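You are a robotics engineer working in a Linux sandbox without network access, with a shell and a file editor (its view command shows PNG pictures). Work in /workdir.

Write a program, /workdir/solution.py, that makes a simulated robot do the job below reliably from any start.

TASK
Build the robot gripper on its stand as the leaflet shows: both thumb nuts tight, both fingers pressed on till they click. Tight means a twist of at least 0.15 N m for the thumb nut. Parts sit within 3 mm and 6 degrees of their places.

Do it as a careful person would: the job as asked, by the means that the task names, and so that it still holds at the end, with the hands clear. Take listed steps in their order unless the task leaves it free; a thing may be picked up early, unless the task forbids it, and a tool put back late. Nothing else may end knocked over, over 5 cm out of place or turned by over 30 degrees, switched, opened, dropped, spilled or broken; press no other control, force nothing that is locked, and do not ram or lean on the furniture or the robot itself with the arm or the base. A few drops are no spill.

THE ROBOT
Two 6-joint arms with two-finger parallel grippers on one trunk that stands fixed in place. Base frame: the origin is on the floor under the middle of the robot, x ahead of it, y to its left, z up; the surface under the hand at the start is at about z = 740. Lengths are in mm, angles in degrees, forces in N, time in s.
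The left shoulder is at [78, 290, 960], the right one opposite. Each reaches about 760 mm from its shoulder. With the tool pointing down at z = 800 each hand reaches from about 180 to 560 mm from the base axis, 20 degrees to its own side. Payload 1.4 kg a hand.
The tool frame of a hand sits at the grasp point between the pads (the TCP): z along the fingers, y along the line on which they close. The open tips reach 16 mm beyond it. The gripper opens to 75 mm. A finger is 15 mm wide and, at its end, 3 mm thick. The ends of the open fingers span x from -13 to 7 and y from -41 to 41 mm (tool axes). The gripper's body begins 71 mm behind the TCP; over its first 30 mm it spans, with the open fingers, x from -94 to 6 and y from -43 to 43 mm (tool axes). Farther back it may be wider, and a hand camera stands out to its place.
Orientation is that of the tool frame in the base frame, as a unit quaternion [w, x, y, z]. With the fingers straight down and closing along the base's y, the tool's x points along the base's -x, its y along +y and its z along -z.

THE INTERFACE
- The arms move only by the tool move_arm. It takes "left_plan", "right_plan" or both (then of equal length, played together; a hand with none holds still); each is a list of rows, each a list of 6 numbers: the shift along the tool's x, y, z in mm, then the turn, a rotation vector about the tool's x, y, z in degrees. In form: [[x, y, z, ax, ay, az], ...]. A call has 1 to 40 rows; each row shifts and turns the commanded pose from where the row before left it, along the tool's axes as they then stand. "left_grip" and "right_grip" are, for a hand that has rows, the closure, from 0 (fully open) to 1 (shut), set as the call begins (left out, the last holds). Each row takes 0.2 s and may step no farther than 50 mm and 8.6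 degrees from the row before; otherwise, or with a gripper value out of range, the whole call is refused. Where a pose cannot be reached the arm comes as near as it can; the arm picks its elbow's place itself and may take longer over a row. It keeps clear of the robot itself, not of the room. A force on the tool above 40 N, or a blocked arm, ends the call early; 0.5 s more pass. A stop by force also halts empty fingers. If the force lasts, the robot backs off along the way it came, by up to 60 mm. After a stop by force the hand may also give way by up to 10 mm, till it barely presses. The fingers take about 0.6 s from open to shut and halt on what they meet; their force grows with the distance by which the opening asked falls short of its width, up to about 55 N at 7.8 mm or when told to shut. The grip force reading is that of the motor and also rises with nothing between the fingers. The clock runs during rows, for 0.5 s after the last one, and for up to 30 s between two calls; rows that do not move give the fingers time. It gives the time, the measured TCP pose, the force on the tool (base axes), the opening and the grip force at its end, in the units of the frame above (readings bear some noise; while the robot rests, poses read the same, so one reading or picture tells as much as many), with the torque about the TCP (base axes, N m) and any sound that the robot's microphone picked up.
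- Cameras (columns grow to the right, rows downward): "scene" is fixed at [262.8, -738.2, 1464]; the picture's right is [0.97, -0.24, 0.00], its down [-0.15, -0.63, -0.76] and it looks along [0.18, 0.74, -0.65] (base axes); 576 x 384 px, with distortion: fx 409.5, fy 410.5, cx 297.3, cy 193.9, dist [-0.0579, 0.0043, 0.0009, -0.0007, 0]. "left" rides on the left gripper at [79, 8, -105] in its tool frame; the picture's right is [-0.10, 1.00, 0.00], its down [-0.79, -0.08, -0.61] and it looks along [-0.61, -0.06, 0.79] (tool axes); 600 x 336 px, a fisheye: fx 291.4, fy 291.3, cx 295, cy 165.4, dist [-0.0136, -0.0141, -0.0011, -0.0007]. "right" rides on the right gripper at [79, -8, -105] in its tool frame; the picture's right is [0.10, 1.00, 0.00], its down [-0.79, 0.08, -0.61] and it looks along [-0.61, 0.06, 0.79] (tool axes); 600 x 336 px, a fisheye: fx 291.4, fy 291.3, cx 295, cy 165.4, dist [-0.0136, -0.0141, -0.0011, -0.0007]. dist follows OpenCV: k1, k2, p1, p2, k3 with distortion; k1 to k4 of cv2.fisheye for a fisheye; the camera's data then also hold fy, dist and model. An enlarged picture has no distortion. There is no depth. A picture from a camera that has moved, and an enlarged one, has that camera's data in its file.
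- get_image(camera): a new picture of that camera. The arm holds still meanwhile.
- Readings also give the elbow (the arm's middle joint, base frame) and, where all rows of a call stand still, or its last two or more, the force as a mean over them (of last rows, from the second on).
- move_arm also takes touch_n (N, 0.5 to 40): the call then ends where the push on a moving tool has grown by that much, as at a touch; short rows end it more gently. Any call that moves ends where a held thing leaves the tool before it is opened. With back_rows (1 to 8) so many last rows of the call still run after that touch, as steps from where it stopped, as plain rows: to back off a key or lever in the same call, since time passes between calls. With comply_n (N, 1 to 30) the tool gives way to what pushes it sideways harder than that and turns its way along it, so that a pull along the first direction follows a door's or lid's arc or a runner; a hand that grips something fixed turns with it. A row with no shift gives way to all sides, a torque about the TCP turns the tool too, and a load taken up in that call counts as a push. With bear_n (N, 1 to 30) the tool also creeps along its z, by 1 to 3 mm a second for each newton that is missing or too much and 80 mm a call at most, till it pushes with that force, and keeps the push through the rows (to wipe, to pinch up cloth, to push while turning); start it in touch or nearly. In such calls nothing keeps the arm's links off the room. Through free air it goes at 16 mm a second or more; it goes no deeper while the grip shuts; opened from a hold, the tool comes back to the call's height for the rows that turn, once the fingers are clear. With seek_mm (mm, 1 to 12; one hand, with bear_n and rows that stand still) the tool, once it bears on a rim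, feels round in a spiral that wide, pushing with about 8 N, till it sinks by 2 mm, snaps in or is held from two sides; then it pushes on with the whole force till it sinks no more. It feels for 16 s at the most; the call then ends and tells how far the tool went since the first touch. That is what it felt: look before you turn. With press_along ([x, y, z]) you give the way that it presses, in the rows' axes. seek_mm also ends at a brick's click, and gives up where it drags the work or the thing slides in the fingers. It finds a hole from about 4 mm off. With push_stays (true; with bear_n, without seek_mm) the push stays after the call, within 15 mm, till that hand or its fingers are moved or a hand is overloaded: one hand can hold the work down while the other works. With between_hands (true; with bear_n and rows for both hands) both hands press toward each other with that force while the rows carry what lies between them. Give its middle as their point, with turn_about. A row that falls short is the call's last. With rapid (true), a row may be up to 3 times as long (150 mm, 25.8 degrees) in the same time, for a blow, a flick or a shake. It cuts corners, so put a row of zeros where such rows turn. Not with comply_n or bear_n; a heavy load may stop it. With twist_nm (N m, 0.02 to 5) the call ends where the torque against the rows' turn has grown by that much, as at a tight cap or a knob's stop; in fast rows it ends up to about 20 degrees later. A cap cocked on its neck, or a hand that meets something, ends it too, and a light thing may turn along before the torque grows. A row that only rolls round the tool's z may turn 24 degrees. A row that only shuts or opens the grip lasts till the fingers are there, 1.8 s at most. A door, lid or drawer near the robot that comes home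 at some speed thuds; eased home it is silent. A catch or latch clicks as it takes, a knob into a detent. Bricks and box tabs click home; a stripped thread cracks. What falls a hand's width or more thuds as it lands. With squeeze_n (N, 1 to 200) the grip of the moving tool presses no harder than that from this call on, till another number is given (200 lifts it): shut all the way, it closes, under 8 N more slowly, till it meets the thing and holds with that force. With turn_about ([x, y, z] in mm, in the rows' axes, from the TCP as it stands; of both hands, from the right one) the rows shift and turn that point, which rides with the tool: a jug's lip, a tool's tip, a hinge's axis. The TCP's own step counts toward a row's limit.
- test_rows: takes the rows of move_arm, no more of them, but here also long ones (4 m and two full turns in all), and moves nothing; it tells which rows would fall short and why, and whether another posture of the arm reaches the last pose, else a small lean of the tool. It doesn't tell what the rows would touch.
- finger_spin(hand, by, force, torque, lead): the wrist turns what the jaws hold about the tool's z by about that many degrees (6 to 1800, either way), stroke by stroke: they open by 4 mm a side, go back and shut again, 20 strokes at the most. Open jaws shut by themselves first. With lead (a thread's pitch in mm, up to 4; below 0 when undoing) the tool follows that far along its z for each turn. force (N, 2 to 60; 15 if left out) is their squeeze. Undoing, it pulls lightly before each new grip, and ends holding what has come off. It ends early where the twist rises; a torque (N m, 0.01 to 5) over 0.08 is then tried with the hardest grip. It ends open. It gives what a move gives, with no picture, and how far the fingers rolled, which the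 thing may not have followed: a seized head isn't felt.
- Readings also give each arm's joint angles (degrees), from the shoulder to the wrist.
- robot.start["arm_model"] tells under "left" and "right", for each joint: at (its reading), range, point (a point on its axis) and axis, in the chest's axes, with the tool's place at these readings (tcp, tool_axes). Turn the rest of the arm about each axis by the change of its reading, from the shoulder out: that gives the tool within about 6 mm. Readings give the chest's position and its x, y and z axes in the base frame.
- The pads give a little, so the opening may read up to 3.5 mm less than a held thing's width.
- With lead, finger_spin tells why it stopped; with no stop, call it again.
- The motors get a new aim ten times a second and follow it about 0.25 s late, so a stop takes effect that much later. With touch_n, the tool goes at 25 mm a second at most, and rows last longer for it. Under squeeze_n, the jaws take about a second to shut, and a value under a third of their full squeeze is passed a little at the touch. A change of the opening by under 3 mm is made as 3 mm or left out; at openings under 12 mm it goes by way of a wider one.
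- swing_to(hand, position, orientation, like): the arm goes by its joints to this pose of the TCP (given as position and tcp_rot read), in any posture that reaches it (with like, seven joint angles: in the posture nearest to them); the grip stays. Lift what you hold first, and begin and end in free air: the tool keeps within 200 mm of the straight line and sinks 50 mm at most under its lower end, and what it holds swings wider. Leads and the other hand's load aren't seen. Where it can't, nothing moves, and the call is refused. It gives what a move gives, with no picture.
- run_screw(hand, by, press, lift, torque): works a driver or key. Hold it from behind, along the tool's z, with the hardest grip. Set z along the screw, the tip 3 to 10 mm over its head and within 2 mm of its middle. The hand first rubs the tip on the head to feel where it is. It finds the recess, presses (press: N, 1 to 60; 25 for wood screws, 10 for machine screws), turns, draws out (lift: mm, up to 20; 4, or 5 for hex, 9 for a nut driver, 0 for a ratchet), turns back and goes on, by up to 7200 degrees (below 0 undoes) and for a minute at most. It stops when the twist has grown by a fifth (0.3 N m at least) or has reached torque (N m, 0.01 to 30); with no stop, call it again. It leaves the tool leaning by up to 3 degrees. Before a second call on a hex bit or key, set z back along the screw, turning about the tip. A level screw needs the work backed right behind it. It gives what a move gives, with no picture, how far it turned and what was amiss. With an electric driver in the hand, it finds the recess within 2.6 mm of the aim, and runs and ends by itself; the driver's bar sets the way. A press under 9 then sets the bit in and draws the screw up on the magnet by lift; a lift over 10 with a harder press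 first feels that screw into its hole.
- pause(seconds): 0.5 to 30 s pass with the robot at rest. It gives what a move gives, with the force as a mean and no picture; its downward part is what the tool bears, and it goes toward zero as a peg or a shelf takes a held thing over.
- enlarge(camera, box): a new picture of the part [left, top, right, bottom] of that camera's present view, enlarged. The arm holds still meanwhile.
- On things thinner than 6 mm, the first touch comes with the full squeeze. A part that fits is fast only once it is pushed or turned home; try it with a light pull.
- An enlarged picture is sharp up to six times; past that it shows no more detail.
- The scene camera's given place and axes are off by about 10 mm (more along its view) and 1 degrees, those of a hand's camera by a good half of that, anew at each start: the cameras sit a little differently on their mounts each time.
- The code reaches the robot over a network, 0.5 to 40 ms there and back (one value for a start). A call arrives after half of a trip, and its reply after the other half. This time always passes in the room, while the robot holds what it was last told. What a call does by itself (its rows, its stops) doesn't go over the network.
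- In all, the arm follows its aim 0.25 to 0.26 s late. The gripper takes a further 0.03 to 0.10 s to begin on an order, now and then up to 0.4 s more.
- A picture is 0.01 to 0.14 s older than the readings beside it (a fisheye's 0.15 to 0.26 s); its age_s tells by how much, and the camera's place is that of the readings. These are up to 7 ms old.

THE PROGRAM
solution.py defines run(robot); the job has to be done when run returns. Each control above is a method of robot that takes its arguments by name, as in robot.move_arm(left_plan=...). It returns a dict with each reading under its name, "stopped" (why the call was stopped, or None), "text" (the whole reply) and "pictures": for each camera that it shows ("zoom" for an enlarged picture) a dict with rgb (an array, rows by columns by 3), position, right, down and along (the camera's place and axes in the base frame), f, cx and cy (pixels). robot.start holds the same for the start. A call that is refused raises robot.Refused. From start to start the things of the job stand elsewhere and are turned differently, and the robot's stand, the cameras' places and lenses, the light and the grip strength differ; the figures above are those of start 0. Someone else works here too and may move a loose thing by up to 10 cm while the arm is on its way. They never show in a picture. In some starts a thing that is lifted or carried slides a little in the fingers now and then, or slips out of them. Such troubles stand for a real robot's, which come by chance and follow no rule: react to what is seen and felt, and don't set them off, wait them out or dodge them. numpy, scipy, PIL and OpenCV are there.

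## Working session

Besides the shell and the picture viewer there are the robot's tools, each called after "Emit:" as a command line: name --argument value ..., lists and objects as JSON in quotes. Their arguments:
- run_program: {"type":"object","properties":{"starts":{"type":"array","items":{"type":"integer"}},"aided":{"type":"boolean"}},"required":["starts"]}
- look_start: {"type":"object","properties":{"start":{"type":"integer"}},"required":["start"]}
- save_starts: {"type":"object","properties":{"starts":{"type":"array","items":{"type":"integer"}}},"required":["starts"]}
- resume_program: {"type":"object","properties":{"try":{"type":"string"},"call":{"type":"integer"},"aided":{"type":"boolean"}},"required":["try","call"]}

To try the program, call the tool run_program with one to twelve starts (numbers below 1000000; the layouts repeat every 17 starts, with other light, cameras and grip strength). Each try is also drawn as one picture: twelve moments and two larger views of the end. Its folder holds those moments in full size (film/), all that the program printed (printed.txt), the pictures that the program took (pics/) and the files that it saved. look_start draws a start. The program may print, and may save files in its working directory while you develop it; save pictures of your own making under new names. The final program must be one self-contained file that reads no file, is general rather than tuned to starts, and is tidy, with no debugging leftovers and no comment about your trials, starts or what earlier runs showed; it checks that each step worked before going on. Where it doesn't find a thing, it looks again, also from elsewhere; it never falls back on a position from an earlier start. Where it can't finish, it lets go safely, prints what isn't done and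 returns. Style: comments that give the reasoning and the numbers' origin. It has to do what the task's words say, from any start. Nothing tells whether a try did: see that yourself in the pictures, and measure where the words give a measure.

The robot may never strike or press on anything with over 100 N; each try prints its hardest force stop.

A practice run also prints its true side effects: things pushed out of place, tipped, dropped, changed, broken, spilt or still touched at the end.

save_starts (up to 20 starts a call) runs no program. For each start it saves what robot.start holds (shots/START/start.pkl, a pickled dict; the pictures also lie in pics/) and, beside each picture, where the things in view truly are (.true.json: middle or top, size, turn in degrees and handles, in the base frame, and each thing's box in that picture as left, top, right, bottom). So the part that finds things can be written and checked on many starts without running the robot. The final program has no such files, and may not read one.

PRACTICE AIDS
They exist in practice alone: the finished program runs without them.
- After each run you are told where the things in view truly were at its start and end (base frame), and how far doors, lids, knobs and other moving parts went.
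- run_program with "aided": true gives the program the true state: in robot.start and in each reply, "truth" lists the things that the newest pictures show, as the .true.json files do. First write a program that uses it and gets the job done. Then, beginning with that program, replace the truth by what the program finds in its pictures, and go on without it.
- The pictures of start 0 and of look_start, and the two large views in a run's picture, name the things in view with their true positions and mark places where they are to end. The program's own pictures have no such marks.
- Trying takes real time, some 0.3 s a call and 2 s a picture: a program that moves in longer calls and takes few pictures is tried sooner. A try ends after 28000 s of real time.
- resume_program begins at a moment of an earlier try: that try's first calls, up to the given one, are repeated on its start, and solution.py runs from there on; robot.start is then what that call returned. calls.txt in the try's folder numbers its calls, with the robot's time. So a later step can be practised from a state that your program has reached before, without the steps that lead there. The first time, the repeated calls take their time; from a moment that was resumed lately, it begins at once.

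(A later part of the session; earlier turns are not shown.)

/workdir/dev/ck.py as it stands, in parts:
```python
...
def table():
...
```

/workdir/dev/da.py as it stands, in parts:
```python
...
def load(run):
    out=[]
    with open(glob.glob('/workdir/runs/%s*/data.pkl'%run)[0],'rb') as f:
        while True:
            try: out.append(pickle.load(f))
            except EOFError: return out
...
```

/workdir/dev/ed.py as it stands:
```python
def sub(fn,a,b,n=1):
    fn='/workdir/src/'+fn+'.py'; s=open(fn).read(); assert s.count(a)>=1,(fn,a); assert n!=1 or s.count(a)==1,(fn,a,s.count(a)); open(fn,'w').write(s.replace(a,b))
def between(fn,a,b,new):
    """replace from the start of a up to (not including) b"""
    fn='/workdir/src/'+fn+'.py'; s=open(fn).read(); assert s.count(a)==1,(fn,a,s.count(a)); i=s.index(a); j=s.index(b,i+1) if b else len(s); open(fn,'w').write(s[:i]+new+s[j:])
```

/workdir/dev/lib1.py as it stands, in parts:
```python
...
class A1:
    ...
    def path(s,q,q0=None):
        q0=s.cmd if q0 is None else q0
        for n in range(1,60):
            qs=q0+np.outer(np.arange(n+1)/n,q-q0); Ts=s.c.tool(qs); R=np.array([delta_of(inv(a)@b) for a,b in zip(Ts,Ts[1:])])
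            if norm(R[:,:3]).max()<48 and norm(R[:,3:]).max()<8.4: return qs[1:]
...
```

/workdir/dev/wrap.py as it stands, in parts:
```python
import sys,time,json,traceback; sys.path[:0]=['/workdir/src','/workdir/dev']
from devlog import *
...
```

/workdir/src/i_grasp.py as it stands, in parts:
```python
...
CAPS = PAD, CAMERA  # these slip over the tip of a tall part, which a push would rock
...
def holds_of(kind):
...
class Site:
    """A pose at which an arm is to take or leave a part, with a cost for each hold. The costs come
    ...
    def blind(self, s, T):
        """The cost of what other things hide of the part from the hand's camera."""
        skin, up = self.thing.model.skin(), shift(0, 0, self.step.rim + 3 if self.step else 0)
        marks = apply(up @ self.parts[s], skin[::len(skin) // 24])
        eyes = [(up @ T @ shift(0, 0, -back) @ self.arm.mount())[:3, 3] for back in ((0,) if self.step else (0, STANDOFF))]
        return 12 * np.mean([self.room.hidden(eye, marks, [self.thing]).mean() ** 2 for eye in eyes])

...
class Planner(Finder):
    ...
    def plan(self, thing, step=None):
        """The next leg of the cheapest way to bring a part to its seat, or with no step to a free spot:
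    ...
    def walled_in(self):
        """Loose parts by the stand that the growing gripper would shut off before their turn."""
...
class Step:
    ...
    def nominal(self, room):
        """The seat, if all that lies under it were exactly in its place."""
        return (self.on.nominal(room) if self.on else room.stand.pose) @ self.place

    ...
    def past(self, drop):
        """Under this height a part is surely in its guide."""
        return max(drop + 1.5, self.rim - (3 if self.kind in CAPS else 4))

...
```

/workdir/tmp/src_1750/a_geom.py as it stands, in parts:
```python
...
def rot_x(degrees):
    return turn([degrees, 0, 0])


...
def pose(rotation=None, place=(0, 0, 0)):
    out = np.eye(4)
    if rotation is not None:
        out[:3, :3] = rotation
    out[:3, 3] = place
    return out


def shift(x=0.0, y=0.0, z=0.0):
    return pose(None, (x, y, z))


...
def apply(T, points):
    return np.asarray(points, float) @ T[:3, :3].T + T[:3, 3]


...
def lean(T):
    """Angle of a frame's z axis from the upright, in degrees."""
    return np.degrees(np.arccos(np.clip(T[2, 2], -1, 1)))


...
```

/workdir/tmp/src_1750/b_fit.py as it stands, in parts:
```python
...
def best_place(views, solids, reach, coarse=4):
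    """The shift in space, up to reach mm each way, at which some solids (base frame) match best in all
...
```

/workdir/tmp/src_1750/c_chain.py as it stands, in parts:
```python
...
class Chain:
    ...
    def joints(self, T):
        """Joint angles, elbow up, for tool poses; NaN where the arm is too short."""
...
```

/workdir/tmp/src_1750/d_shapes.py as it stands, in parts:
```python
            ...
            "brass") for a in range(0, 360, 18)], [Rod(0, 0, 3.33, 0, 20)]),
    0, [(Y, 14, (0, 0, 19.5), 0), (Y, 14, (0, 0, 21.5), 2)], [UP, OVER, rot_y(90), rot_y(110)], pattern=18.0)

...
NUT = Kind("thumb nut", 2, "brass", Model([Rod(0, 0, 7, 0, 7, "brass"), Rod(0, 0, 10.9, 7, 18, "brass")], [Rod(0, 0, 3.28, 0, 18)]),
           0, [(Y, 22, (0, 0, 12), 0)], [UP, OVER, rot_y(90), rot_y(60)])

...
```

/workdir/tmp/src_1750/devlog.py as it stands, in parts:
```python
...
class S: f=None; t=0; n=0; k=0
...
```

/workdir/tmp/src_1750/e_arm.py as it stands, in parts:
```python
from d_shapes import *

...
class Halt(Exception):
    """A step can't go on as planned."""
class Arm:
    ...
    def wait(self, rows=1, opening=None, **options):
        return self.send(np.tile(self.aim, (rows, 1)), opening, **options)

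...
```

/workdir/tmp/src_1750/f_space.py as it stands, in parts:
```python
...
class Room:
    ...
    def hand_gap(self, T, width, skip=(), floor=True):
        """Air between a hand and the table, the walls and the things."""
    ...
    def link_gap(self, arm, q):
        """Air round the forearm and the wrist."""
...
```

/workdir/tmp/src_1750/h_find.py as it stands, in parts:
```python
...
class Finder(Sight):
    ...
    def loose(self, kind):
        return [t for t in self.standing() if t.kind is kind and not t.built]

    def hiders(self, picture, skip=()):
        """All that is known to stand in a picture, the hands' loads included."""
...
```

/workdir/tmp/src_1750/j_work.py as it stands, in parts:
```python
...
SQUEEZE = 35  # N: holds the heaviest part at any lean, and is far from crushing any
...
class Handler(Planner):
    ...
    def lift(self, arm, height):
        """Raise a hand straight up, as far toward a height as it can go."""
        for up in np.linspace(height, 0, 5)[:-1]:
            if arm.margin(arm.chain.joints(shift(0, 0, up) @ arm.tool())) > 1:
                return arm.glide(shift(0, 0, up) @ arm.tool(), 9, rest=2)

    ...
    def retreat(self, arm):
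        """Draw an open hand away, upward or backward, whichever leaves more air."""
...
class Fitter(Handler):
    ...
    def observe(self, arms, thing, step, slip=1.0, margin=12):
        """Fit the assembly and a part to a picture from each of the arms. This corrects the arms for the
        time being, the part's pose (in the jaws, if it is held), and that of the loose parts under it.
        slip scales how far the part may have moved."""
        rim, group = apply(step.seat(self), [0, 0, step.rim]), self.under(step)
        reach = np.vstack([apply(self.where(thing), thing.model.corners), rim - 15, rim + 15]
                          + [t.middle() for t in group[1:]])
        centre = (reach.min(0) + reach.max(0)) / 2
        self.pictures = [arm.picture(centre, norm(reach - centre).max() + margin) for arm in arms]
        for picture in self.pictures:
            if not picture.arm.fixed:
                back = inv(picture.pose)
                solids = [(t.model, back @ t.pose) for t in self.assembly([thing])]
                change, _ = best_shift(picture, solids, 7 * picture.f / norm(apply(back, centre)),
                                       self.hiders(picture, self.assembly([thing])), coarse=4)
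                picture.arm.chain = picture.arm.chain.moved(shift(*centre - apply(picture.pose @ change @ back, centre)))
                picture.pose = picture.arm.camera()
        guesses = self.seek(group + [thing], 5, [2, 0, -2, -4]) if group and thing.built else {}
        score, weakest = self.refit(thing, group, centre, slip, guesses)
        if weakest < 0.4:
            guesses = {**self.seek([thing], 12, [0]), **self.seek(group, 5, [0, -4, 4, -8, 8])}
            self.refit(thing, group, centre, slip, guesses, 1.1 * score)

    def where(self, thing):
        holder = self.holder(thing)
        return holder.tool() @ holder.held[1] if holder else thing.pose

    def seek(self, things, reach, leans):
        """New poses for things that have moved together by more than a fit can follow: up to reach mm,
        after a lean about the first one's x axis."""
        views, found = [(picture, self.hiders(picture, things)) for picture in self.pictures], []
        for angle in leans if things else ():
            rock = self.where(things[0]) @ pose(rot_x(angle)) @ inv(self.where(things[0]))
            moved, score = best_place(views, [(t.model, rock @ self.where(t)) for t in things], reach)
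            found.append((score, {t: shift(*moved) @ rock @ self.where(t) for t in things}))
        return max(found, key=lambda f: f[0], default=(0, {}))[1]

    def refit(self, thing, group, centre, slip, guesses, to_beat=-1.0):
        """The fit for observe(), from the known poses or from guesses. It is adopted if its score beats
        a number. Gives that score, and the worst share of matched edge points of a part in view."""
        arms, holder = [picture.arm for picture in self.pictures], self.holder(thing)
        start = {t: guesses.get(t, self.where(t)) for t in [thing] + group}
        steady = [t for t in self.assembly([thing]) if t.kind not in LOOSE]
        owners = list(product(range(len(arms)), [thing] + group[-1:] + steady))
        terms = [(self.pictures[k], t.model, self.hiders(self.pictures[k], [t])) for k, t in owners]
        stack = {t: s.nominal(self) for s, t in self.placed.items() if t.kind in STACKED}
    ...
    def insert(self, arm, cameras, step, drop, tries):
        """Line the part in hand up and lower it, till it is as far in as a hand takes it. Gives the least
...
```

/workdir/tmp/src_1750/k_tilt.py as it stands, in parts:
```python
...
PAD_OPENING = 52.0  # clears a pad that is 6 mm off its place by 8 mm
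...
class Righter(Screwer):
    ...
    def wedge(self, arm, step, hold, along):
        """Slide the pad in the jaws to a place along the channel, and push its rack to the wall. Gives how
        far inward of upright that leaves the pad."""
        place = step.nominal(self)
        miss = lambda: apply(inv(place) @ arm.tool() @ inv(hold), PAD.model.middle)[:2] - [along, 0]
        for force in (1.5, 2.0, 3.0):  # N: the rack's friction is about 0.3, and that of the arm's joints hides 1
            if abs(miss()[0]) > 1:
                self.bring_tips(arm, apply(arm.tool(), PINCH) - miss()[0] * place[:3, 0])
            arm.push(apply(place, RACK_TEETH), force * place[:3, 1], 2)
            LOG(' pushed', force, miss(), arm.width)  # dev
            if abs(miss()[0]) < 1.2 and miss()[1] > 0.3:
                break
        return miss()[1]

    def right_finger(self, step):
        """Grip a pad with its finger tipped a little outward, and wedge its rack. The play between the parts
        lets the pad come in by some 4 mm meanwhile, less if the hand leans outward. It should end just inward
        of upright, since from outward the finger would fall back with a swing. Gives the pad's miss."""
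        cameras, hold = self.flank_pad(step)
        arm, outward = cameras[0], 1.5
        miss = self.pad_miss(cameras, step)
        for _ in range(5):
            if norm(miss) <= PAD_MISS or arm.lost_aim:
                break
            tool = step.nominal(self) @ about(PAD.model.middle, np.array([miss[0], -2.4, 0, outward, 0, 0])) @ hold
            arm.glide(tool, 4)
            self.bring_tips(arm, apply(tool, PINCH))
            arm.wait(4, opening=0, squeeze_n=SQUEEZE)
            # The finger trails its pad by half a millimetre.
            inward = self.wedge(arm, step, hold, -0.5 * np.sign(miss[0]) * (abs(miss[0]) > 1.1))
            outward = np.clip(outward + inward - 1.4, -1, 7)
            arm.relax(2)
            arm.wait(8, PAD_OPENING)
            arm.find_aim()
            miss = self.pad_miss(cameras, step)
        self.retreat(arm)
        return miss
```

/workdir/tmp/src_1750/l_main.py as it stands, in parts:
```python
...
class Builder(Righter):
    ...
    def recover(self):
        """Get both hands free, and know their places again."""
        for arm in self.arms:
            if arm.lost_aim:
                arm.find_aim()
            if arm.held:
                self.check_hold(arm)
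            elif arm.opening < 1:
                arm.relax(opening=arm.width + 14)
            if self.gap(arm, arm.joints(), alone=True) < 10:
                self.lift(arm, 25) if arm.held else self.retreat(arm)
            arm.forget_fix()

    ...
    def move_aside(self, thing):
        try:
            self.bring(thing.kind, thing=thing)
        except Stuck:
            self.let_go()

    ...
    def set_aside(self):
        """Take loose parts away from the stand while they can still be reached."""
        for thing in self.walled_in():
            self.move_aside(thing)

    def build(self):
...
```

```bash
cd /workdir; cat > tmp/e1.py <<'E'
import sys; sys.path.insert(0,'/workdir/dev')
from ed import *
sub('d_shapes','0, [(Y, 22, (0, 0, 12), 0)], [UP','0, [(Y, 22, (0, 0, 12), 0), (Y, 22, (0, 0, 17.5), 2)], [UP')
sub('d_shapes','[(Y, 14, (0, 0, 19.5), 0), (Y, 14, (0, 0, 21.5), 2)]','[(Y, 14, (0, 0, 20.7), 0), (Y, 14, (0, 0, 22), 2)]')
sub('i_grasp','''        """Under this height a part is surely in its guide."""
        return max(drop + 1.5, self.rim - (3 if self.kind in CAPS else 4))''','''        """Under this height a part is in its guide. Two cameras may misjudge a big part's height by 1.5 mm."""
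        return max(drop + 1.5, 2.7, self.rim - (3 if self.kind in CAPS else 4))''')
sub('l_main','''            if self.gap(arm, arm.joints(), alone=True) < 10:
                self.lift(arm, 25) if arm.held else self.retreat(arm)
''','''            for _ in range(4 if arm.held else 1):  # the shell has to rise by 85 mm to leave the studs
                if self.gap(arm, arm.joints(), alone=True) < 10:
                    self.lift(arm, 25) if arm.held else self.retreat(arm)
''')
sub('j_work','''            guesses = {**self.seek([thing], 12, [0]), **self.seek(group, 5, [0, -4, 4, -8, 8])}
''','''            together = group + [thing] if thing.built else group
            guesses = {**self.seek([thing], 12, [0]), **self.seek(together, 5, [0, -4, 4, -8, 8], range(-16, 17, 8))}
''')
between('j_work','    def seek(self, things, reach, leans):','    def refit(','''    def seek(self, things, reach, leans, slides=(0,)):
        """New poses for things that have moved together by more than a fit can follow: up to reach mm,
        after a lean about the first one's x axis and a slide along it."""
        views, found = [(picture, self.hiders(picture, things)) for picture in self.pictures], []
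        for angle, slide in product(leans, slides) if things else ():
            rock = self.where(things[0]) @ pose(rot_x(angle), slide * X) @ inv(self.where(things[0]))
            moved, score = best_place(views, [(t.model, rock @ self.where(t)) for t in things], reach)
            found.append((score - 0.003 * abs(slide), {t: shift(*moved) @ rock @ self.where(t) for t in things}))
        return max(found, key=lambda f: f[0], default=(0, {}))[1]

''')
sub('k_tilt','''                break
        return miss()[1]
''','''                break
        self.placed[step.on].pose = shift(*(miss()[0] + along) * place[:3, 0]) @ step.on.nominal(self)
        return miss()[1]
''')
sub('k_tilt','''            arm.wait(4, opening=0, squeeze_n=SQUEEZE)
''','''            arm.wait(4, opening=0, squeeze_n=SQUEEZE)
            if arm.width < 18:
                arm.wait(8, PAD_OPENING)
                raise Halt("the jaws missed the finger pad")
''')
E
python tmp/e1.py; cat dev/ed.py; sed -n '/def seek/,/def refit/p' src/j_work.py; cat > tmp/w181.py <<'E'
import sys; sys.path.insert(0,'/workdir/dev')
from wrap import *
from l_main import *
import io,devlog
for name in ('found','0','9'):
    n,c=ck.load('runs/054_start181/ck_%s.pkl'%name)
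    t=max(c.loose(NUT),key=lambda t:t.pose[0,3])
    for d in ((0,0),(-2,0),(-3,3),(2,0)):
        P=t.pose; t.pose=shift(*d,0)@P
        devlog.S.f=io.StringIO()
        try: c.plan(t,None); print(name,devlog.S.f.getvalue()[:-1])
        except Halt as e: print(name,t,e)
        t.pose=P
E
python tmp/w181.py; cat dev/rs.sh
```

```text
def sub(fn,a,b,n=1):
    fn='/workdir/src/'+fn+'.py'; s=open(fn).read(); assert s.count(a)>=1,(fn,a); assert n!=1 or s.count(a)==1,(fn,a,s.count(a)); open(fn,'w').write(s.replace(a,b))
def between(fn,a,b,new):
    """replace from the start of a up to (not including) b"""
    fn='/workdir/src/'+fn+'.py'; s=open(fn).read(); assert s.count(a)==1,(fn,a,s.count(a)); i=s.index(a); j=s.index(b,i+1) if b else len(s); open(fn,'w').write(s[:i]+new+s[j:])
    def seek(self, things, reach, leans, slides=(0,)):
        """New poses for things that have moved together by more than a fit can follow: up to reach mm,
        after a lean about the first one's x axis and a slide along it."""
        views, found = [(picture, self.hiders(picture, things)) for picture in self.pictures], []
        for angle, slide in product(leans, slides) if things else ():
            rock = self.where(things[0]) @ pose(rot_x(angle), slide * X) @ inv(self.where(things[0]))
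            moved, score = best_place(views, [(t.model, rock @ self.where(t)) for t in things], reach)
            found.append((score - 0.003 * abs(slide), {t: shift(*moved) @ rock @ self.where(t) for t in things}))
        return max(found, key=lambda f: f[0], default=(0, {}))[1]

    def refit(self, thing, group, centre, slip, guesses, to_beat=-1.0):
found    0    0.0 plan thumb nut@[517, -32, 748]/0.78 12.82 [[l [517. -32.] 22 20 10.62] [l [420. 280.] 22 20 0.20]]
found    0    0.0 plan thumb nut@[515, -32, 748]/0.78 14.17 [[l [515. -32.] 22 20 11.74] [l [420. 280.] 22 20 0.20]]
found thumb nut@[514, -29, 748]/0.78 no grip brings the thumb nut to its place
found    0    0.0 plan thumb nut@[519, -32, 748]/0.78 10.18 [[r [519. -32.] 22 20 6.72] [r [ 280. -340.] 22 20 1.46]]
0    0    0.0 plan thumb nut@[521, -27, 748]/0.79 8.57 [[r [521. -27.] 22 20 6.78] [r [ 280. -340.] 22 20 1.79]]
0    0    0.0 plan thumb nut@[519, -27, 748]/0.79 9.58 [[l [519. -27.] 22 20 7.38] [l [420. 280.] 22 20 0.20]]
0    0    0.0 plan thumb nut@[518, -24, 748]/0.79 10.81 [[r [518. -24.] 22 20 7.35] [r [ 280. -340.] 22 20 1.46]]
0    0    0.0 plan thumb nut@[523, -27, 748]/0.79 7.11 [[r [523. -27.] 22 20 3.65] [r [ 280. -340.] 22 20 1.46]]
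9 thumb nut@[521, -27, 748]/0.79 no grip brings the thumb nut to its place
9 thumb nut@[519, -27, 748]/0.79 no grip brings the thumb nut to its place
9 thumb nut@[518, -24, 748]/0.79 no grip brings the thumb nut to its place
9 thumb nut@[523, -27, 748]/0.79 no grip brings the thumb nut to its place
# usage: rs.sh run ckname until  -> sets cfg, prints the call number
cd /workdir; echo "{\"resume\":\"/workdir/runs/$1/ck_$2.pkl\",\"until\":$3}" > dev/cfg.json; grep "checkpoint $2 " runs/$1/log.txt
```

```bash
cd /workdir; cat > tmp/w181.py <<'E'
import sys; sys.path.insert(0,'/workdir/dev')
from wrap import *
from l_main import *
import io,devlog
n,c=ck.load('runs/054_start181/ck_0.pkl')
t=max(c.loose(NUT),key=lambda t:t.pose[0,3]); t.pose=shift(-2,-2,0)@t.pose
H=holds_of(NUT)
for arm in c.arms:
    site=Site(c,arm,t,H,t.pose)
    rows=[]
    for s,h in zip(*np.nonzero(site.table<12)):
        T=site.tools[s,h]
        way=[T, T @ shift(0, 0, -0.4 * STANDOFF), T @ shift(0, 0, -STANDOFF), shift(0, 0, 15) @ T]
        g=[c.hand_gap(W,33,[t],floor=False) for W in way]
        gs=c.hand_gap(T,33,[x for x in c.things if x is not c.stand],floor=False)
        rows.append((min(g),gs,site.table[s,h],180-lean(T),np.degrees(np.arctan2(T[1,2],T[0,2])),np.degrees(np.arctan2(T[1,0],T[0,0])),apply(inv(t.pose)@T,PINCH)[2],np.round(g,1),site.blind(s,T),c.link_gap(arm,arm.chain.joints(T))))
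    for r in sorted(rows,key=lambda r:-r[0])[:10]: print(arm.side,[np.round(v,1).tolist() for v in r])
E
python tmp/w181.py
```

```text
left [5.1, 5.1, 0.7, 20.0, -0.0, 180.0, 17.5, [5.1, 11.0, 7.8, 13.1], 7.7, 20.7]
left [5.1, 5.1, 0.7, 20.0, -0.0, 180.0, 17.5, [5.1, 11.0, 7.8, 13.1], 6.3, 20.7]
left [4.3, 4.3, 0.6, 20.0, -0.0, 180.0, 18.1, [4.3, 10.3, 7.1, 13.2], 7.7, 21.2]
left [3.2, 3.2, 0.9, 20.0, -0.0, 180.0, 12.0, [3.2, 9.5, 6.0, 8.3], 8.5, 15.2]
left [3.2, 3.2, 0.9, 20.0, -0.0, 180.0, 12.0, [3.2, 9.5, 6.0, 8.3], 7.0, 15.2]
left [2.3, 2.3, 0.2, 20.0, -15.0, 165.0, 18.1, [2.3, 5.4, 9.1, 9.4], 8.8, 18.9]
left [1.4, 1.4, 0.2, 20.0, -15.0, 165.0, 17.5, [1.4, 6.1, 9.5, 9.8], 7.6, 18.3]
left [1.4, 1.4, 0.2, 20.0, -15.0, 165.0, 17.5, [1.4, 6.1, 9.5, 9.8], 8.5, 18.3]
left [1.1, 1.1, 1.0, 40.0, -105.0, 75.0, 17.5, [1.1, 6.9, 17.0, 3.3], 0.0, 16.0]
left [1.1, 1.1, 1.0, 40.0, -105.0, 75.0, 17.5, [1.1, 6.9, 17.0, 3.3], 0.0, 16.0]
right [5.1, 5.1, 0.2, 20.0, -0.0, 180.0, 17.5, [5.1, 11.0, 7.8, 13.1], 6.8, 21.0]
right [5.1, 5.1, 0.2, 20.0, -0.0, 180.0, 17.5, [5.1, 11.0, 7.8, 13.1], 5.9, 21.0]
right [4.3, 4.3, 0.2, 20.0, -0.0, 180.0, 18.1, [4.3, 10.3, 7.1, 13.2], 6.8, 21.6]
right [3.2, 3.2, 0.5, 20.0, -0.0, 180.0, 12.0, [3.2, 9.5, 6.0, 8.3], 8.5, 15.5]
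right [3.2, 3.2, 0.5, 20.0, -0.0, 180.0, 12.0, [3.2, 9.5, 6.0, 8.3], 5.9, 15.5]
right [2.3, 2.3, 0.2, 20.0, -15.0, 165.0, 18.1, [2.3, 5.4, 9.1, 9.4], 7.5, 24.6]
right [1.7, 1.7, 0.2, 20.0, 15.0, -165.0, 18.1, [1.7, 5.9, 8.5, 9.4], 8.2, 19.7]
right [1.5, 1.5, 1.2, 10.0, 105.0, 105.0, 17.5, [1.5, 4.8, 19.7, 3.5], 0.0, 19.8]
right [1.5, 1.5, 1.2, 10.0, 105.0, 105.0, 17.5, [1.5, 4.8, 19.7, 3.5], 0.0, 19.8]
right [1.4, 1.4, 0.2, 20.0, -15.0, 165.0, 17.5, [1.4, 6.1, 9.5, 9.8], 6.7, 24.0]
```

```bash
cd /workdir; cat > tmp/e2.py <<'E'
import sys; sys.path.insert(0,'/workdir/dev')
from ed import *
between('l_main','    def set_aside(self):','    def build(self):','''    def set_aside(self):
        """Take loose parts away from the stand while they can still be reached. One that had to be looked
        for anew gets its turn in the next round."""
        for _ in range(3):
            things = self.walled_in()
            for thing in things:
                self.move_aside(thing)
            if not things:
                return

''')
E
python tmp/e2.py; sh dev/rs.sh 054_start170 17 17; cat solution.py
```

```text
1095 1428.4 checkpoint 17 cpu 173.84
import sys; sys.path[:0]=['/workdir/src','/workdir/dev']
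from devrun import run
```

Emit:
resume_program --try "054_start170" --call 1095

```text
start 170: the program ran to its end; ended at 1557 s after 98 calls; force stops 0; side effects: none; picture: runs/055_start170/film.png
truly, at the start (base frame, mm): gear motor middle [417.0, 171.0, 769.0], turned 158.0 degrees; driver board middle [565.0, 219.0, 764.0], turned -102.0 degrees; capacitor middle [284.0, 62.0, 755.0], turned 88.0 degrees; gripper shell middle [556.0, 348.0, 763.0], turned -17.0 degrees; guide deck middle [418.0, 301.0, 748.0], turned -78.0 degrees; brass pinion middle [418.0, -31.0, 750.0], turned -167.0 degrees; slotted cover middle [624.0, -335.0, 761.0], turned -89.0 degrees; toothed rack middle [631.0, 443.0, 757.0], turned -6.0 degrees; finger pad middle [425.0, -357.0, 753.0], turned 33.0 degrees; toothed rack middle [429.0, 489.0, 757.0], turned 157.0 degrees; finger pad middle [348.0, -51.0, 753.0], turned -125.0 degrees; camera mast middle [554.0, 169.0, 776.0], turned -102.0 degrees; wrist camera middle [491.0, -240.0, 752.0], turned -38.0 degrees; thumb nut middle [552.0, -122.0, 749.0], turned -80.0 degrees; gripper finger middle [426.0, 48.0, 748.0], turned -168.0 degrees; thumb nut middle [421.0, -221.0, 749.0], turned -147.0 degrees
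truly, at the end (base frame, mm): gear motor middle [515.0, 4.0, 808.0], turned 110.0 degrees; driver board middle [516.0, 37.0, 797.0], turned -90.0 degrees; capacitor middle [516.0, -27.0, 794.0], turned 32.0 degrees; gripper shell middle [515.0, 5.0, 799.0], turned -90.0 degrees; guide deck middle [514.0, 5.0, 830.0], turned -90.0 degrees; brass pinion middle [514.0, 4.0, 838.0], turned -102.0 degrees; slotted cover middle [515.0, 6.0, 841.0], turned 90.0 degrees; toothed rack middle [497.0, 22.0, 845.0], turned -90.0 degrees; finger pad middle [513.0, -17.0, 906.0], turned 91.0 degrees; toothed rack middle [532.0, -12.0, 845.0], turned 90.0 degrees; finger pad middle [516.0, 27.0, 906.0], turned -89.0 degrees; camera mast middle [458.0, 5.0, 802.0], turned -90.0 degrees; wrist camera middle [457.0, 5.0, 835.0], turned -90.0 degrees; thumb nut middle [515.0, 66.0, 853.0], turned 147.0 degrees; gripper finger middle [522.0, -17.0, 882.0], turned 90.0 degrees; thumb nut middle [515.0, -56.0, 853.0], turned 166.0 degrees
done 17
```

```bash
cd /workdir; echo '{"resume":null,"until":17}' > dev/cfg.json; cp -r src tmp/src_2005; cat dev/build.py dev/head.txt; python dev/build.py tmp/sol.py; wc tmp/sol.py; awk 'length>130' tmp/sol.py | wc -l; awk '{ if (length>m) m=length } END {print m}' tmp/sol.py; cat > dev/lint.py <<'E'
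import ast,sys,collections,builtins
src=open(sys.argv[1]).read(); tree=ast.parse(src)
loads=collections.Counter(); attrs=collections.Counter()
for n in ast.walk(tree):
    if isinstance(n,ast.Name) and isinstance(n.ctx,ast.Load): loads[n.id]+=1
    if isinstance(n,ast.Attribute) and isinstance(n.ctx,ast.Load): attrs[n.attr]+=1
top=set()
for n in tree.body:
    names=[]
    if isinstance(n,(ast.FunctionDef,ast.ClassDef)): names=[n.name]
    elif isinstance(n,ast.Assign): names=[x.id for t in n.targets for x in ast.walk(t) if isinstance(x,ast.Name) and isinstance(x.ctx,ast.Store)]
    elif isinstance(n,(ast.Import,ast.ImportFrom)): names=[a.asname or a.name for a in n.names]
    for k in names:
        if k in top: print('redefined',k)
        top.add(k)
        if not loads[k] and k!='run': print('unused top',k)
for c in ast.walk(tree):
    if isinstance(c,ast.ClassDef):
        for f in c.body:
            if isinstance(f,ast.FunctionDef) and not attrs[f.name] and not f.name.startswith('__'): print('unused method',c.name,f.name)
for n in ast.walk(tree):
    if isinstance(n,ast.Attribute) and isinstance(n.ctx,ast.Store) and not attrs[n.attr]: print('unread attr',n.attr,n.lineno)
    if isinstance(n,ast.FunctionDef):
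        used={x.id for x in ast.walk(n) if isinstance(x,ast.Name) and isinstance(x.ctx,ast.Load)}
        for a in n.args.args:
            if a.arg not in used and a.arg!='self': print('unused arg',n.name,a.arg)
        for x in ast.walk(n):
            if isinstance(x,ast.Name) and isinstance(x.ctx,ast.Store) and x.id not in used and x.id!='_': print('unused local',n.name,x.id,x.lineno)
stores={x.id for x in ast.walk(tree) if isinstance(x,ast.Name) and isinstance(x.ctx,ast.Store)}|{a.arg for a in ast.walk(tree) if isinstance(a,ast.arg)}|top|{n.name for n in ast.walk(tree) if isinstance(n,(ast.FunctionDef,ast.ExceptHandler))}
for k in loads:
    if k not in stores and not hasattr(builtins,k): print('undefined',k)
sattrs={n.attr for n in ast.walk(tree) if isinstance(n,ast.Attribute) and isinstance(n.ctx,ast.Store)}|{n.name for n in ast.walk(tree) if isinstance(n,ast.FunctionDef)}
for n in ast.walk(tree):
    if isinstance(n,ast.Attribute) and isinstance(n.value,ast.Name) and n.value.id in('self','arm','thing','step','watcher') and n.attr not in sattrs: print('unset attr',n.value.id,n.attr,n.lineno)
E
python dev/lint.py tmp/sol.py
```

```text
"""concatenate the modules into one file without the dev lines"""
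import re,glob,sys
HEAD=open('/workdir/dev/head.txt').read()
out=[]
for fn in sorted(glob.glob('/workdir/src/[a-z]_*.py')):
    lines=[l for l in open(fn).read().split('\n') if not l.rstrip().endswith('# dev') and not re.match(r'(from \S+ import |import )',l)]
    out.append('\n'.join(lines).strip('\n'))
s=HEAD.rstrip('\n')+'\n\n\n'+'\n\n\n'.join(out)+'\n'
s=re.sub(r'\n{4,}','\n\n\n',s)
s=re.sub(r'\n{3}(?= )','\n\n',s)
open(sys.argv[1],'w').write(s)
compile(s,'solution','exec')
print(len(s.split('\n')),'lines; longest',max(map(len,s.split('\n'))))
"""Builds the robot gripper on its stand, in the order of the leaflet.

The hands' cameras do all the measuring: solid models of the kit are fitted to the edges in enlarged
pictures. The stand gives the arms' errors; a planner chooses the grips; both cameras watch each part
go in; and every step is checked before the next one begins. Lengths are in mm, angles in degrees.
"""
from copy import copy
from functools import cached_property, lru_cache
from itertools import islice, product

import cv2
import numpy as np
from scipy.optimize import least_squares
from scipy.spatial import ConvexHull
from scipy.spatial.transform import Rotation
3091 lines; longest 137
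  3090  21847 168873 tmp/sol.py
8
137
unused local calibrate attempt 1486
unused local blobs count 1657
unused local find_all attempt 1824
unused local watch_with_both second 2424
unread attr spread 423
```

```bash
cd /workdir; cat src/g_look.py | grep -v '# dev$'; grep -nE '^\s*#|"""' src/a_geom.py src/c_chain.py | cut -c1-170
```

```text
from f_space import *
from scipy.optimize import least_squares


# ----------------------------------------------------------------------------------------------
# Looking: where to put a camera, finding the stand, and learning the arms' errors from it.
# ----------------------------------------------------------------------------------------------

def lock_on(picture, model, guesses, reach, hiders, spread):
    """A model's pose in the camera from rough guesses: slide each over the picture, fit the best ones."""
    slid = sorted(((*best_shift(picture, [(model, T)], reach, hiders), T) for T in guesses), key=lambda s: -s[1])
    found = []
    for change, _, T in slid[:3]:
        result = fit([(picture, model, hiders)], lambda v: [change @ T @ delta(v)], spread)
        found.append((change @ T @ delta(result.values), result))
    return max(found, key=lambda f: f[1].share)


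def on_plane(picture, pixels, height):
    """Where the lines of sight through pixels meet a level plane (base frame)."""
    rays = picture.rays(pixels) @ picture.pose[:3, :3].T
    return picture.pose[:3, 3] + rays * ((height - picture.pose[2, 3]) / np.minimum(rays[..., 2:], -1e-3))


class Sight(Room):
    def __init__(self, robot):
        super().__init__(robot)
        self.stand = None
        self.sightings = []  # (arm, joints, slack, stand's pose in the camera, weight matrix)
        self.jaw_sightings = []  # (arm, tool's pose in the camera, weight matrix)

    def viewpoints(self, arm, target, distance, elevation, aside=(-8, 8), above=(6, 16), count=3000):
        """Reachable joint angles that point the camera at a target, with each one's camera place.

        The target is put above the picture's middle by some degrees, where the jaws don't hide it."""
        draw = lambda span: self.random.uniform(*span, count)
        to = target - arm.chain.foot
        # At no pitch and roll the camera looks level, and upside down as it does on a hand that hangs.
        level = np.array([[0.0, 0, 1], [1, 0, 0], [0, 1, 0]])
        gaze = spin(2, np.degrees(np.arctan2(to[1], to[0])) + draw((-100, 100))) @ spin(1, draw(elevation))
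        axes = gaze @ spin(0, draw((-35, 35))) @ level @ spin(0, -draw(above)) @ spin(1, draw(aside))
        places = target - gaze[:, :, 0] * draw(distance)[:, None]
        q = arm.chain.joints(poses(axes, places) @ inv(arm.mount()))
        good = arm.margin(q) > 5
        return q[good], places[good]

    def go_first(self, arm, candidates, costs, accept=None, tries=250):
        """Go to the cheapest joint angles that are free, acceptable and have a way to them."""
        ways = 0
        for k in np.argsort(costs)[:tries]:
            q = candidates[k]
            if self.gap(arm, q, alone=True) < 25 or (arm.twin.held and self.arms_gap(arm, q) < 40):
                continue
            if accept is None or accept(q):
                try:
                    self.travel(arm, q, rest=2)
                    return True
                except Halt:
                    ways += 1
                    if ways == 4 or arm.lost_aim:
                        break
        return False

    def effort(self, arm, q):
        """Roughly the seconds of travel to joint angles, and more if the other arm has to move away."""
        crowded = norm(arm.chain.tool(q)[..., :3, 3] - arm.twin.tool()[:3, 3]) < 260
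        return np.abs((q - arm.joints()) * [10, 10, 8, 5, 5, 5]).max(-1) / 200 + 2.0 * crowded

    def look_at(self, arm, target, radius, distance, elevation):
        """A picture of a place from the nearest free viewpoint, or None."""
        q, _ = self.viewpoints(arm, target, distance, elevation)
        return arm.picture(target, radius) if self.go_first(arm, q, self.effort(arm, q)) else None

    # The stand -------------------------------------------------------------------------------

    def find_stand(self):
        """The stand is the one big blue thing. Until it is found, the hands stay 230 mm over the table,
        clear of its 115 mm studs, and short of the leaflet."""
        for x, y, pitch in ((290, 130, 0), (330, 250, 12), (260, 60, 15), (380, 330, 0)):
            for arm in self.arms:
                side = -arm.chain.sign
                tool = pose(rot_z(-25 * side) @ rot_y(180 - pitch), (x, y * side, self.table + 250))
                self.travel(arm, arm.chain.joints(tool), OPEN, rest=2)
                picture = arm.picture(apply(arm.camera(), [0, 0, 100.0]), 1e3)
                if self.spot_stand(picture):
                    return
        raise Halt("the stand is nowhere to be seen")

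    def spot_stand(self, picture):
        blue = picture.tints["navy"].astype(np.uint8)
        _, _, boxes, middles = cv2.connectedComponentsWithStats(cv2.dilate(blue, np.ones((9, 9), np.uint8)))
        for k in 1 + np.argsort(-boxes[1:, 4])[:2]:
            place = on_plane(picture, middles[k], self.table)
            guesses = [inv(picture.pose) @ pose(rot_z(a), place) for a in range(0, 360, 6)]
            T, result = lock_on(picture, STAND, guesses, 0.15 * picture.f, [picture.hand], [30] * 3 + [5] * 3)
            if result.share > 0.45 and result.counts[0] > 80:
                seen = picture.pose @ T
                self.stand = Thing(None, pose(rot_z(heading(seen)), (*seen[:2, 3], self.table + FEET)), STAND)
                self.things.append(self.stand)
                self.note_stand(picture, T, result)
                return True
        return False

    def note_stand(self, picture, T, result):
        # The arm's pose repeats to about 0.6 mm and 0.1 degrees, however sharp the picture is.
        doubt = result.covariance + np.diag(np.repeat([0.6, 0.1], 3) ** 2)
        self.sightings.append((picture.arm, picture.read, picture.slack, T, np.linalg.inv(np.linalg.cholesky(doubt))))
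        self.adjust()

    def see_jaws(self, arm):
        """The jaws in the hand's own camera tie that camera to the tool."""
        picture = arm.picture(arm.tool()[:3, 3], 70)
        model, T = picture.hand
        slid = best_shift(picture, [picture.hand], 0.12 * picture.f)[0] @ T
        T = pose(T[:3, :3], slid[:3, 3])
        result = fit([(picture, model, ())], lambda v: [T @ delta(v)], [4] * 3 + [0.8] * 3, reaches=(14, 10, 6, 3))
        if result.share > 0.35:
            doubt = result.covariance + np.diag(np.repeat([0.3, 0.4], 3) ** 2)
            self.jaw_sightings.append((arm, T @ delta(result.values), np.linalg.inv(np.linalg.cholesky(doubt))))

    def adjust(self):
        """Find the errors of both arms, and the stand's place, that explain all sightings best."""
        guess = self.stand.pose
        count = len(USUAL_ERRORS)

        def unpack(v):
            errors = {arm: USUAL_ERRORS + ERROR_SPREAD * v[k * count:][:count] for k, arm in enumerate(self.arms)}
            x, y, z, a = v[-4:]
            return errors, pose(rot_z(heading(guess) + 5 * a), (guess[0, 3] + 50 * x, guess[1, 3] + 50 * y, 740 + FEET + 0.7 * z))

        def misses(v):
            errors, stand = unpack(v)
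            out = [v]
            for arm in self.arms:
                mount = arm.mount(errors[arm])
                own = [s for s in self.sightings if s[0] is arm]
                if own:
                    q, slack = np.array([s[1] for s in own]), np.array([s[2] for s in own])
                    cameras = arm.true_chain(errors[arm]).tool(q + arm.bias(q, slack, errors[arm])) @ mount
                    out += [s[4] @ delta_of(inv(camera @ s[3]) @ stand) for s, camera in zip(own, cameras)]
                out += [weight @ delta_of(inv(mount @ T)) for a, T, weight in self.jaw_sightings if a is arm]
            return np.concatenate(out)

        start = np.r_[np.concatenate([(arm.errors - USUAL_ERRORS) / ERROR_SPREAD for arm in self.arms]), np.zeros(4)]
        errors, self.stand.pose = unpack(least_squares(misses, start, loss="soft_l1", f_scale=2.5, max_nfev=15).x)
        self.table = self.stand.pose[2, 3] - FEET
        for arm in self.arms:
            arm.errors = errors[arm]
            arm.forget_fix()

    def calibrate(self, views=5):
        """The readings put a hand several degrees from where it is, so each arm looks at the stand from
        postures as unlike as possible. The first views are from far off, while the errors are unknown."""
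        for arm in self.arms:
            self.see_jaws(arm)
        for arm in self.arms:
            visited = []
            for attempt in range(2 * views):
                known = sum(s[0] is arm for s in self.sightings)
                if known >= views:
                    break
                target = apply(self.stand.pose, [0, -10, 45.0])
                q, _ = self.viewpoints(arm, target, (330, 420) if known < 2 else (230, 400),
                                       (40, 75) if known < 2 else (22, 85), aside=(-20, 20), above=(4, 18))
                tips = arm.chain.tool(q)[:, :3, 3]
                high = (tips[:, 2] > self.table + (190 if known < 2 else 125)) & (tips[:, 0] < target[0] + 30)
                q = q[high]
                novelty = np.min([norm((q - v) * [2, 1, 1, 1, 1, 0.6]) for v in visited or [arm.joints()]], 0)
                if not self.go_first(arm, q, -novelty if visited else novelty):
                    continue
                visited.append(arm.joints())
                picture = arm.picture(target, 130 if known < 2 else 100)
                T = inv(picture.pose) @ self.stand.pose
                guesses = [T @ pose(rot_z(a)) for a in ((0, -3, 3, -6, 6) if known < 3 else (0,))]
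                T, result = lock_on(picture, STAND, guesses, (0.2 if known < 3 else 0.06) * picture.f,
                                    [picture.hand], [15] * 3 + [3] * 3)
                if result.share > 0.45 and result.counts[0] > 100:
                    self.note_stand(picture, T, result)
            if sum(s[0] is arm for s in self.sightings) < 3:
                raise Halt("the %s camera can't make out the stand" % arm.side)
            self.see_jaws(arm)
            self.adjust()
src/a_geom.py:12:# ----------------------------------------------------------------------------------------------
src/a_geom.py:13:# Poses: 4 x 4 matrices, in mm. Small changes are six numbers: a shift (mm) and a turn (degrees).
src/a_geom.py:14:# ----------------------------------------------------------------------------------------------
src/a_geom.py:17:    """Rotation matrix of a rotation vector in degrees."""
src/a_geom.py:22:    """Rotation vector in degrees of a rotation matrix."""
src/a_geom.py:63:    """A small change whose turn is about a point."""
src/a_geom.py:89:    """Direction of a frame's x axis in the ground plane, in degrees."""
src/a_geom.py:94:    """Angle of a frame's z axis from the upright, in degrees."""
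src/a_geom.py:98:# ----------------------------------------------------------------------------------------------
src/a_geom.py:99:# Solid models: unions of convex pieces, less convex holes.
src/a_geom.py:100:# ----------------------------------------------------------------------------------------------
src/a_geom.py:106:    """A convex piece given by its corners."""
src/a_geom.py:115:        """How far points lie outside (below 0: inside)."""
src/a_geom.py:119:        """Where the lines eye + t * ray enter and leave the piece."""
src/a_geom.py:127:        """Points along the edges, their directions, and the planes of the two faces that meet there."""
src/a_geom.py:141:        """A smooth piece shows an edge only where the line of sight grazes it."""
src/a_geom.py:156:    """An upright cylinder, or a cone's stump where a top radius is given."""
src/a_geom.py:190:        """The two lines along which the line of sight grazes the side."""
src/a_geom.py:208:    """A box over the three ranges (one number: plus and minus that); taper draws its top face in."""
src/a_geom.py:215:    """A block with rounded edges."""
src/a_geom.py:223:    """The shape of a thing, with the creases and outlines that a picture would show."""
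src/a_geom.py:239:        """Points all over the surface, no more than about 3 mm apart."""
src/a_geom.py:250:        """Index of the piece that holds each point, or -1."""
src/a_geom.py:259:        """Points and directions of the pieces' edges, less those buried or lying in a plain face."""
src/a_geom.py:279:        """For lines eye + t * ray: t at the first solid met (inf: none), and that piece's index."""
src/c_chain.py:5:# ----------------------------------------------------------------------------------------------
src/c_chain.py:6:# The arm's kinematics. Joint angles are six numbers in degrees; arrays of them are taken as well.
src/c_chain.py:7:# ----------------------------------------------------------------------------------------------
src/c_chain.py:13:    """Rotation matrices about the x, y or z axis (0, 1, 2) for an array of angles."""
src/c_chain.py:31:    """An upright swivel, three parallel hinges, and two wrist axes that meet in a point. The
src/c_chain.py:32:    lengths are taken from the robot's own arm model."""
src/c_chain.py:54:        """The same arm with its foot shifted and tilted, and with the lengths that pictures bear out."""
src/c_chain.py:61:        """Places of shoulder, elbow, wrist hinge and wrist point, and the rotations after joints 1, 4, 5, 6."""
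src/c_chain.py:78:        """Shift (mm) of the TCP or another point and turn (degrees), in base axes, for each degree of each joint."""
src/c_chain.py:87:        """Joint angles, elbow up, for tool poses; NaN where the arm is too short."""
src/c_chain.py:105:        """Degrees to the nearest joint limit, or to a stretched elbow; far below zero out of reach."""
```

```bash
cd /workdir && cat dev/cfg.json && cat solution.py && python dev/build.py tmp/sol.py && python dev/lint.py tmp/sol.py; awk 'length>130{print FILENAME": "FNR": "length": "$0}' src/*.py
```

```text
{"resume":null,"until":17}
import sys; sys.path[:0]=['/workdir/src','/workdir/dev']
from devrun import run
3091 lines; longest 137
unused local calibrate attempt 1486
unused local blobs count 1657
unused local find_all attempt 1824
unused local watch_with_both second 2424
unread attr spread 423
src/d_shapes.py: 102: 132: NUT = Kind("thumb nut", 2, "brass", Model([Rod(0, 0, 7, 0, 7, "brass"), Rod(0, 0, 10.9, 7, 18, "brass")], [Rod(0, 0, 3.28, 0, 18)]),
src/devlog.py: 15: 202:     d=dict(jpg=cv2.imencode('.jpg',picture.rgb[...,::-1],[1,95])[1],f=picture.f,centre=picture.centre,pose=picture.pose,grey=picture.grey,width=picture.arm.width,mount=picture.arm.mount(),solids=solids)
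src/e_arm.py: 131: 137:         beam = np.hypot(np.maximum(balls[..., 0] - front, 0), np.maximum(np.abs(balls[..., 2] - (low + high) / 2) - (high - low) / 2, 0))
src/e_arm.py: 160: 212:         DATA('send', side=self.side, was=was, aims=aims, read=self.read, band=self.band(self.read), loads=self.loads(self.read), held=self.held and self.held[0].kind.name, trim=self.trim, force=self.force)  # dev
src/e_arm.py: 181: 132:         DATA('follow', goal=path[-1], got=self.joints(), way=way, free=free, rest=rest, J=self.chain.jacobian(self.joints()))  # dev
src/f_space.py: 28: 150:     def __repr__(self): return '%s@%s/%.2f' % (self.kind.name if self.kind else 'fix', self.middle().round().astype(int).tolist(), self.likely)  # dev
src/h_find.py: 182: 133:                 best = likely * (1 + covered), likely, self.lay(picture, model, level, picture.pixels(apply(back @ W, model.middle)))
src/h_find.py: 244: 146:                 LOG('  blob', key, on_plane(picture, blob[1], 750)[:2].round(), [(f[3].name, round(f[1], 2)) for f in found if f[1] > 0.2])  # dev
src/i_grasp.py: 115: 132:                 way = [shift(0, 0, up) @ T for up in np.arange(self.step.drop(self.holds.tools[h], width), self.step.clear + 8, 15)]
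src/i_grasp.py: 173: 135:                     if self.inland(apply(W, kind.model.corners)).min() > 0 and self.part_gap(kind.model, W, [thing], floor=False) > 15:
src/i_grasp.py: 187: 134:             failed = [(thing.kind.turns @ T)[:, None, :3, :3] for one, T, seated in self.shunned if one is arm and seated == bool(at)]
src/i_grasp.py: 207: 274:         LOG('plan', thing, cost, [(s.arm.side[0], 'seat' if s.step else s.choice(h)[0][:2, 3].round(), int(holds.widths[h]), round(180 - lean(s.choice(h)[1])), s.costs[h]) + (('skew', s.skewed[s.checked[h][0]]) if s.skewed[s.checked[h][0]] else ()) for h, s in path])  # dev
src/j_work.py: 149: 134:         LOG(' in hand', likely, delta_of(shift(*-PINCH) @ best @ inv(G) @ shift(*PINCH)), arm.width, 'slipped' * bool(slipped))  # dev
src/j_work.py: 263: 131:         apart &= (watcher.chain.tool(q)[:, 2, :3] @ hand_corners(OPEN).T).min(1) + watcher.chain.tool(q)[:, 2, 3] > self.table + 45
src/j_work.py: 268: 207:         LOG(' watcher', found, len(q), len(picks), norm(focus - watcher.camera()[:3, 3]), hidden(watcher.tool()), unit(focus - watcher.camera()[:3, 3]) @ unit(focus - (tools[0] @ arm.mount())[:3, 3]))  # dev
src/j_work.py: 358: 345:         LOG('  observe %.1f' % score if to_beat < 0 else '  resought %.1f/%.1f' % (score, to_beat), ['%s:%d/%.2f' % (t.kind.name[:4] if t.kind else 'stand', c, s) for (_, t), c, s in zip(owners, result.counts, result.shares) if c > 25 or t is thing], result.values[6 * n:6 * n + 6 + 6 * bool(group)].round(1), result.values[-3:].round(1))  # dev
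src/j_work.py: 361: 231:             for k, picture in enumerate(self.pictures): KEEP('observe ' + thing.kind.name, picture, [(t.model, T) for (j, t), T in zip(owners, places(result.values)) if j == k] + self.hiders(picture, [t for _, t in owners]))  # dev
src/j_work.py: 563: 134:             thing.pose, score = self.best_guess(thing, [shift(0, 0, up) @ thing.pose for up in np.arange(0, max(height, 0) + 1.5, 3)])
src/k_tilt.py: 27: 169:         LOG('FINAL', PAD_STEPS.index(step), miss, delta_of(inv(step.on.on.nominal(self)) @ self.placed[step.on.on].pose), self.offset(self.placed[step], step)[1])  # dev
```

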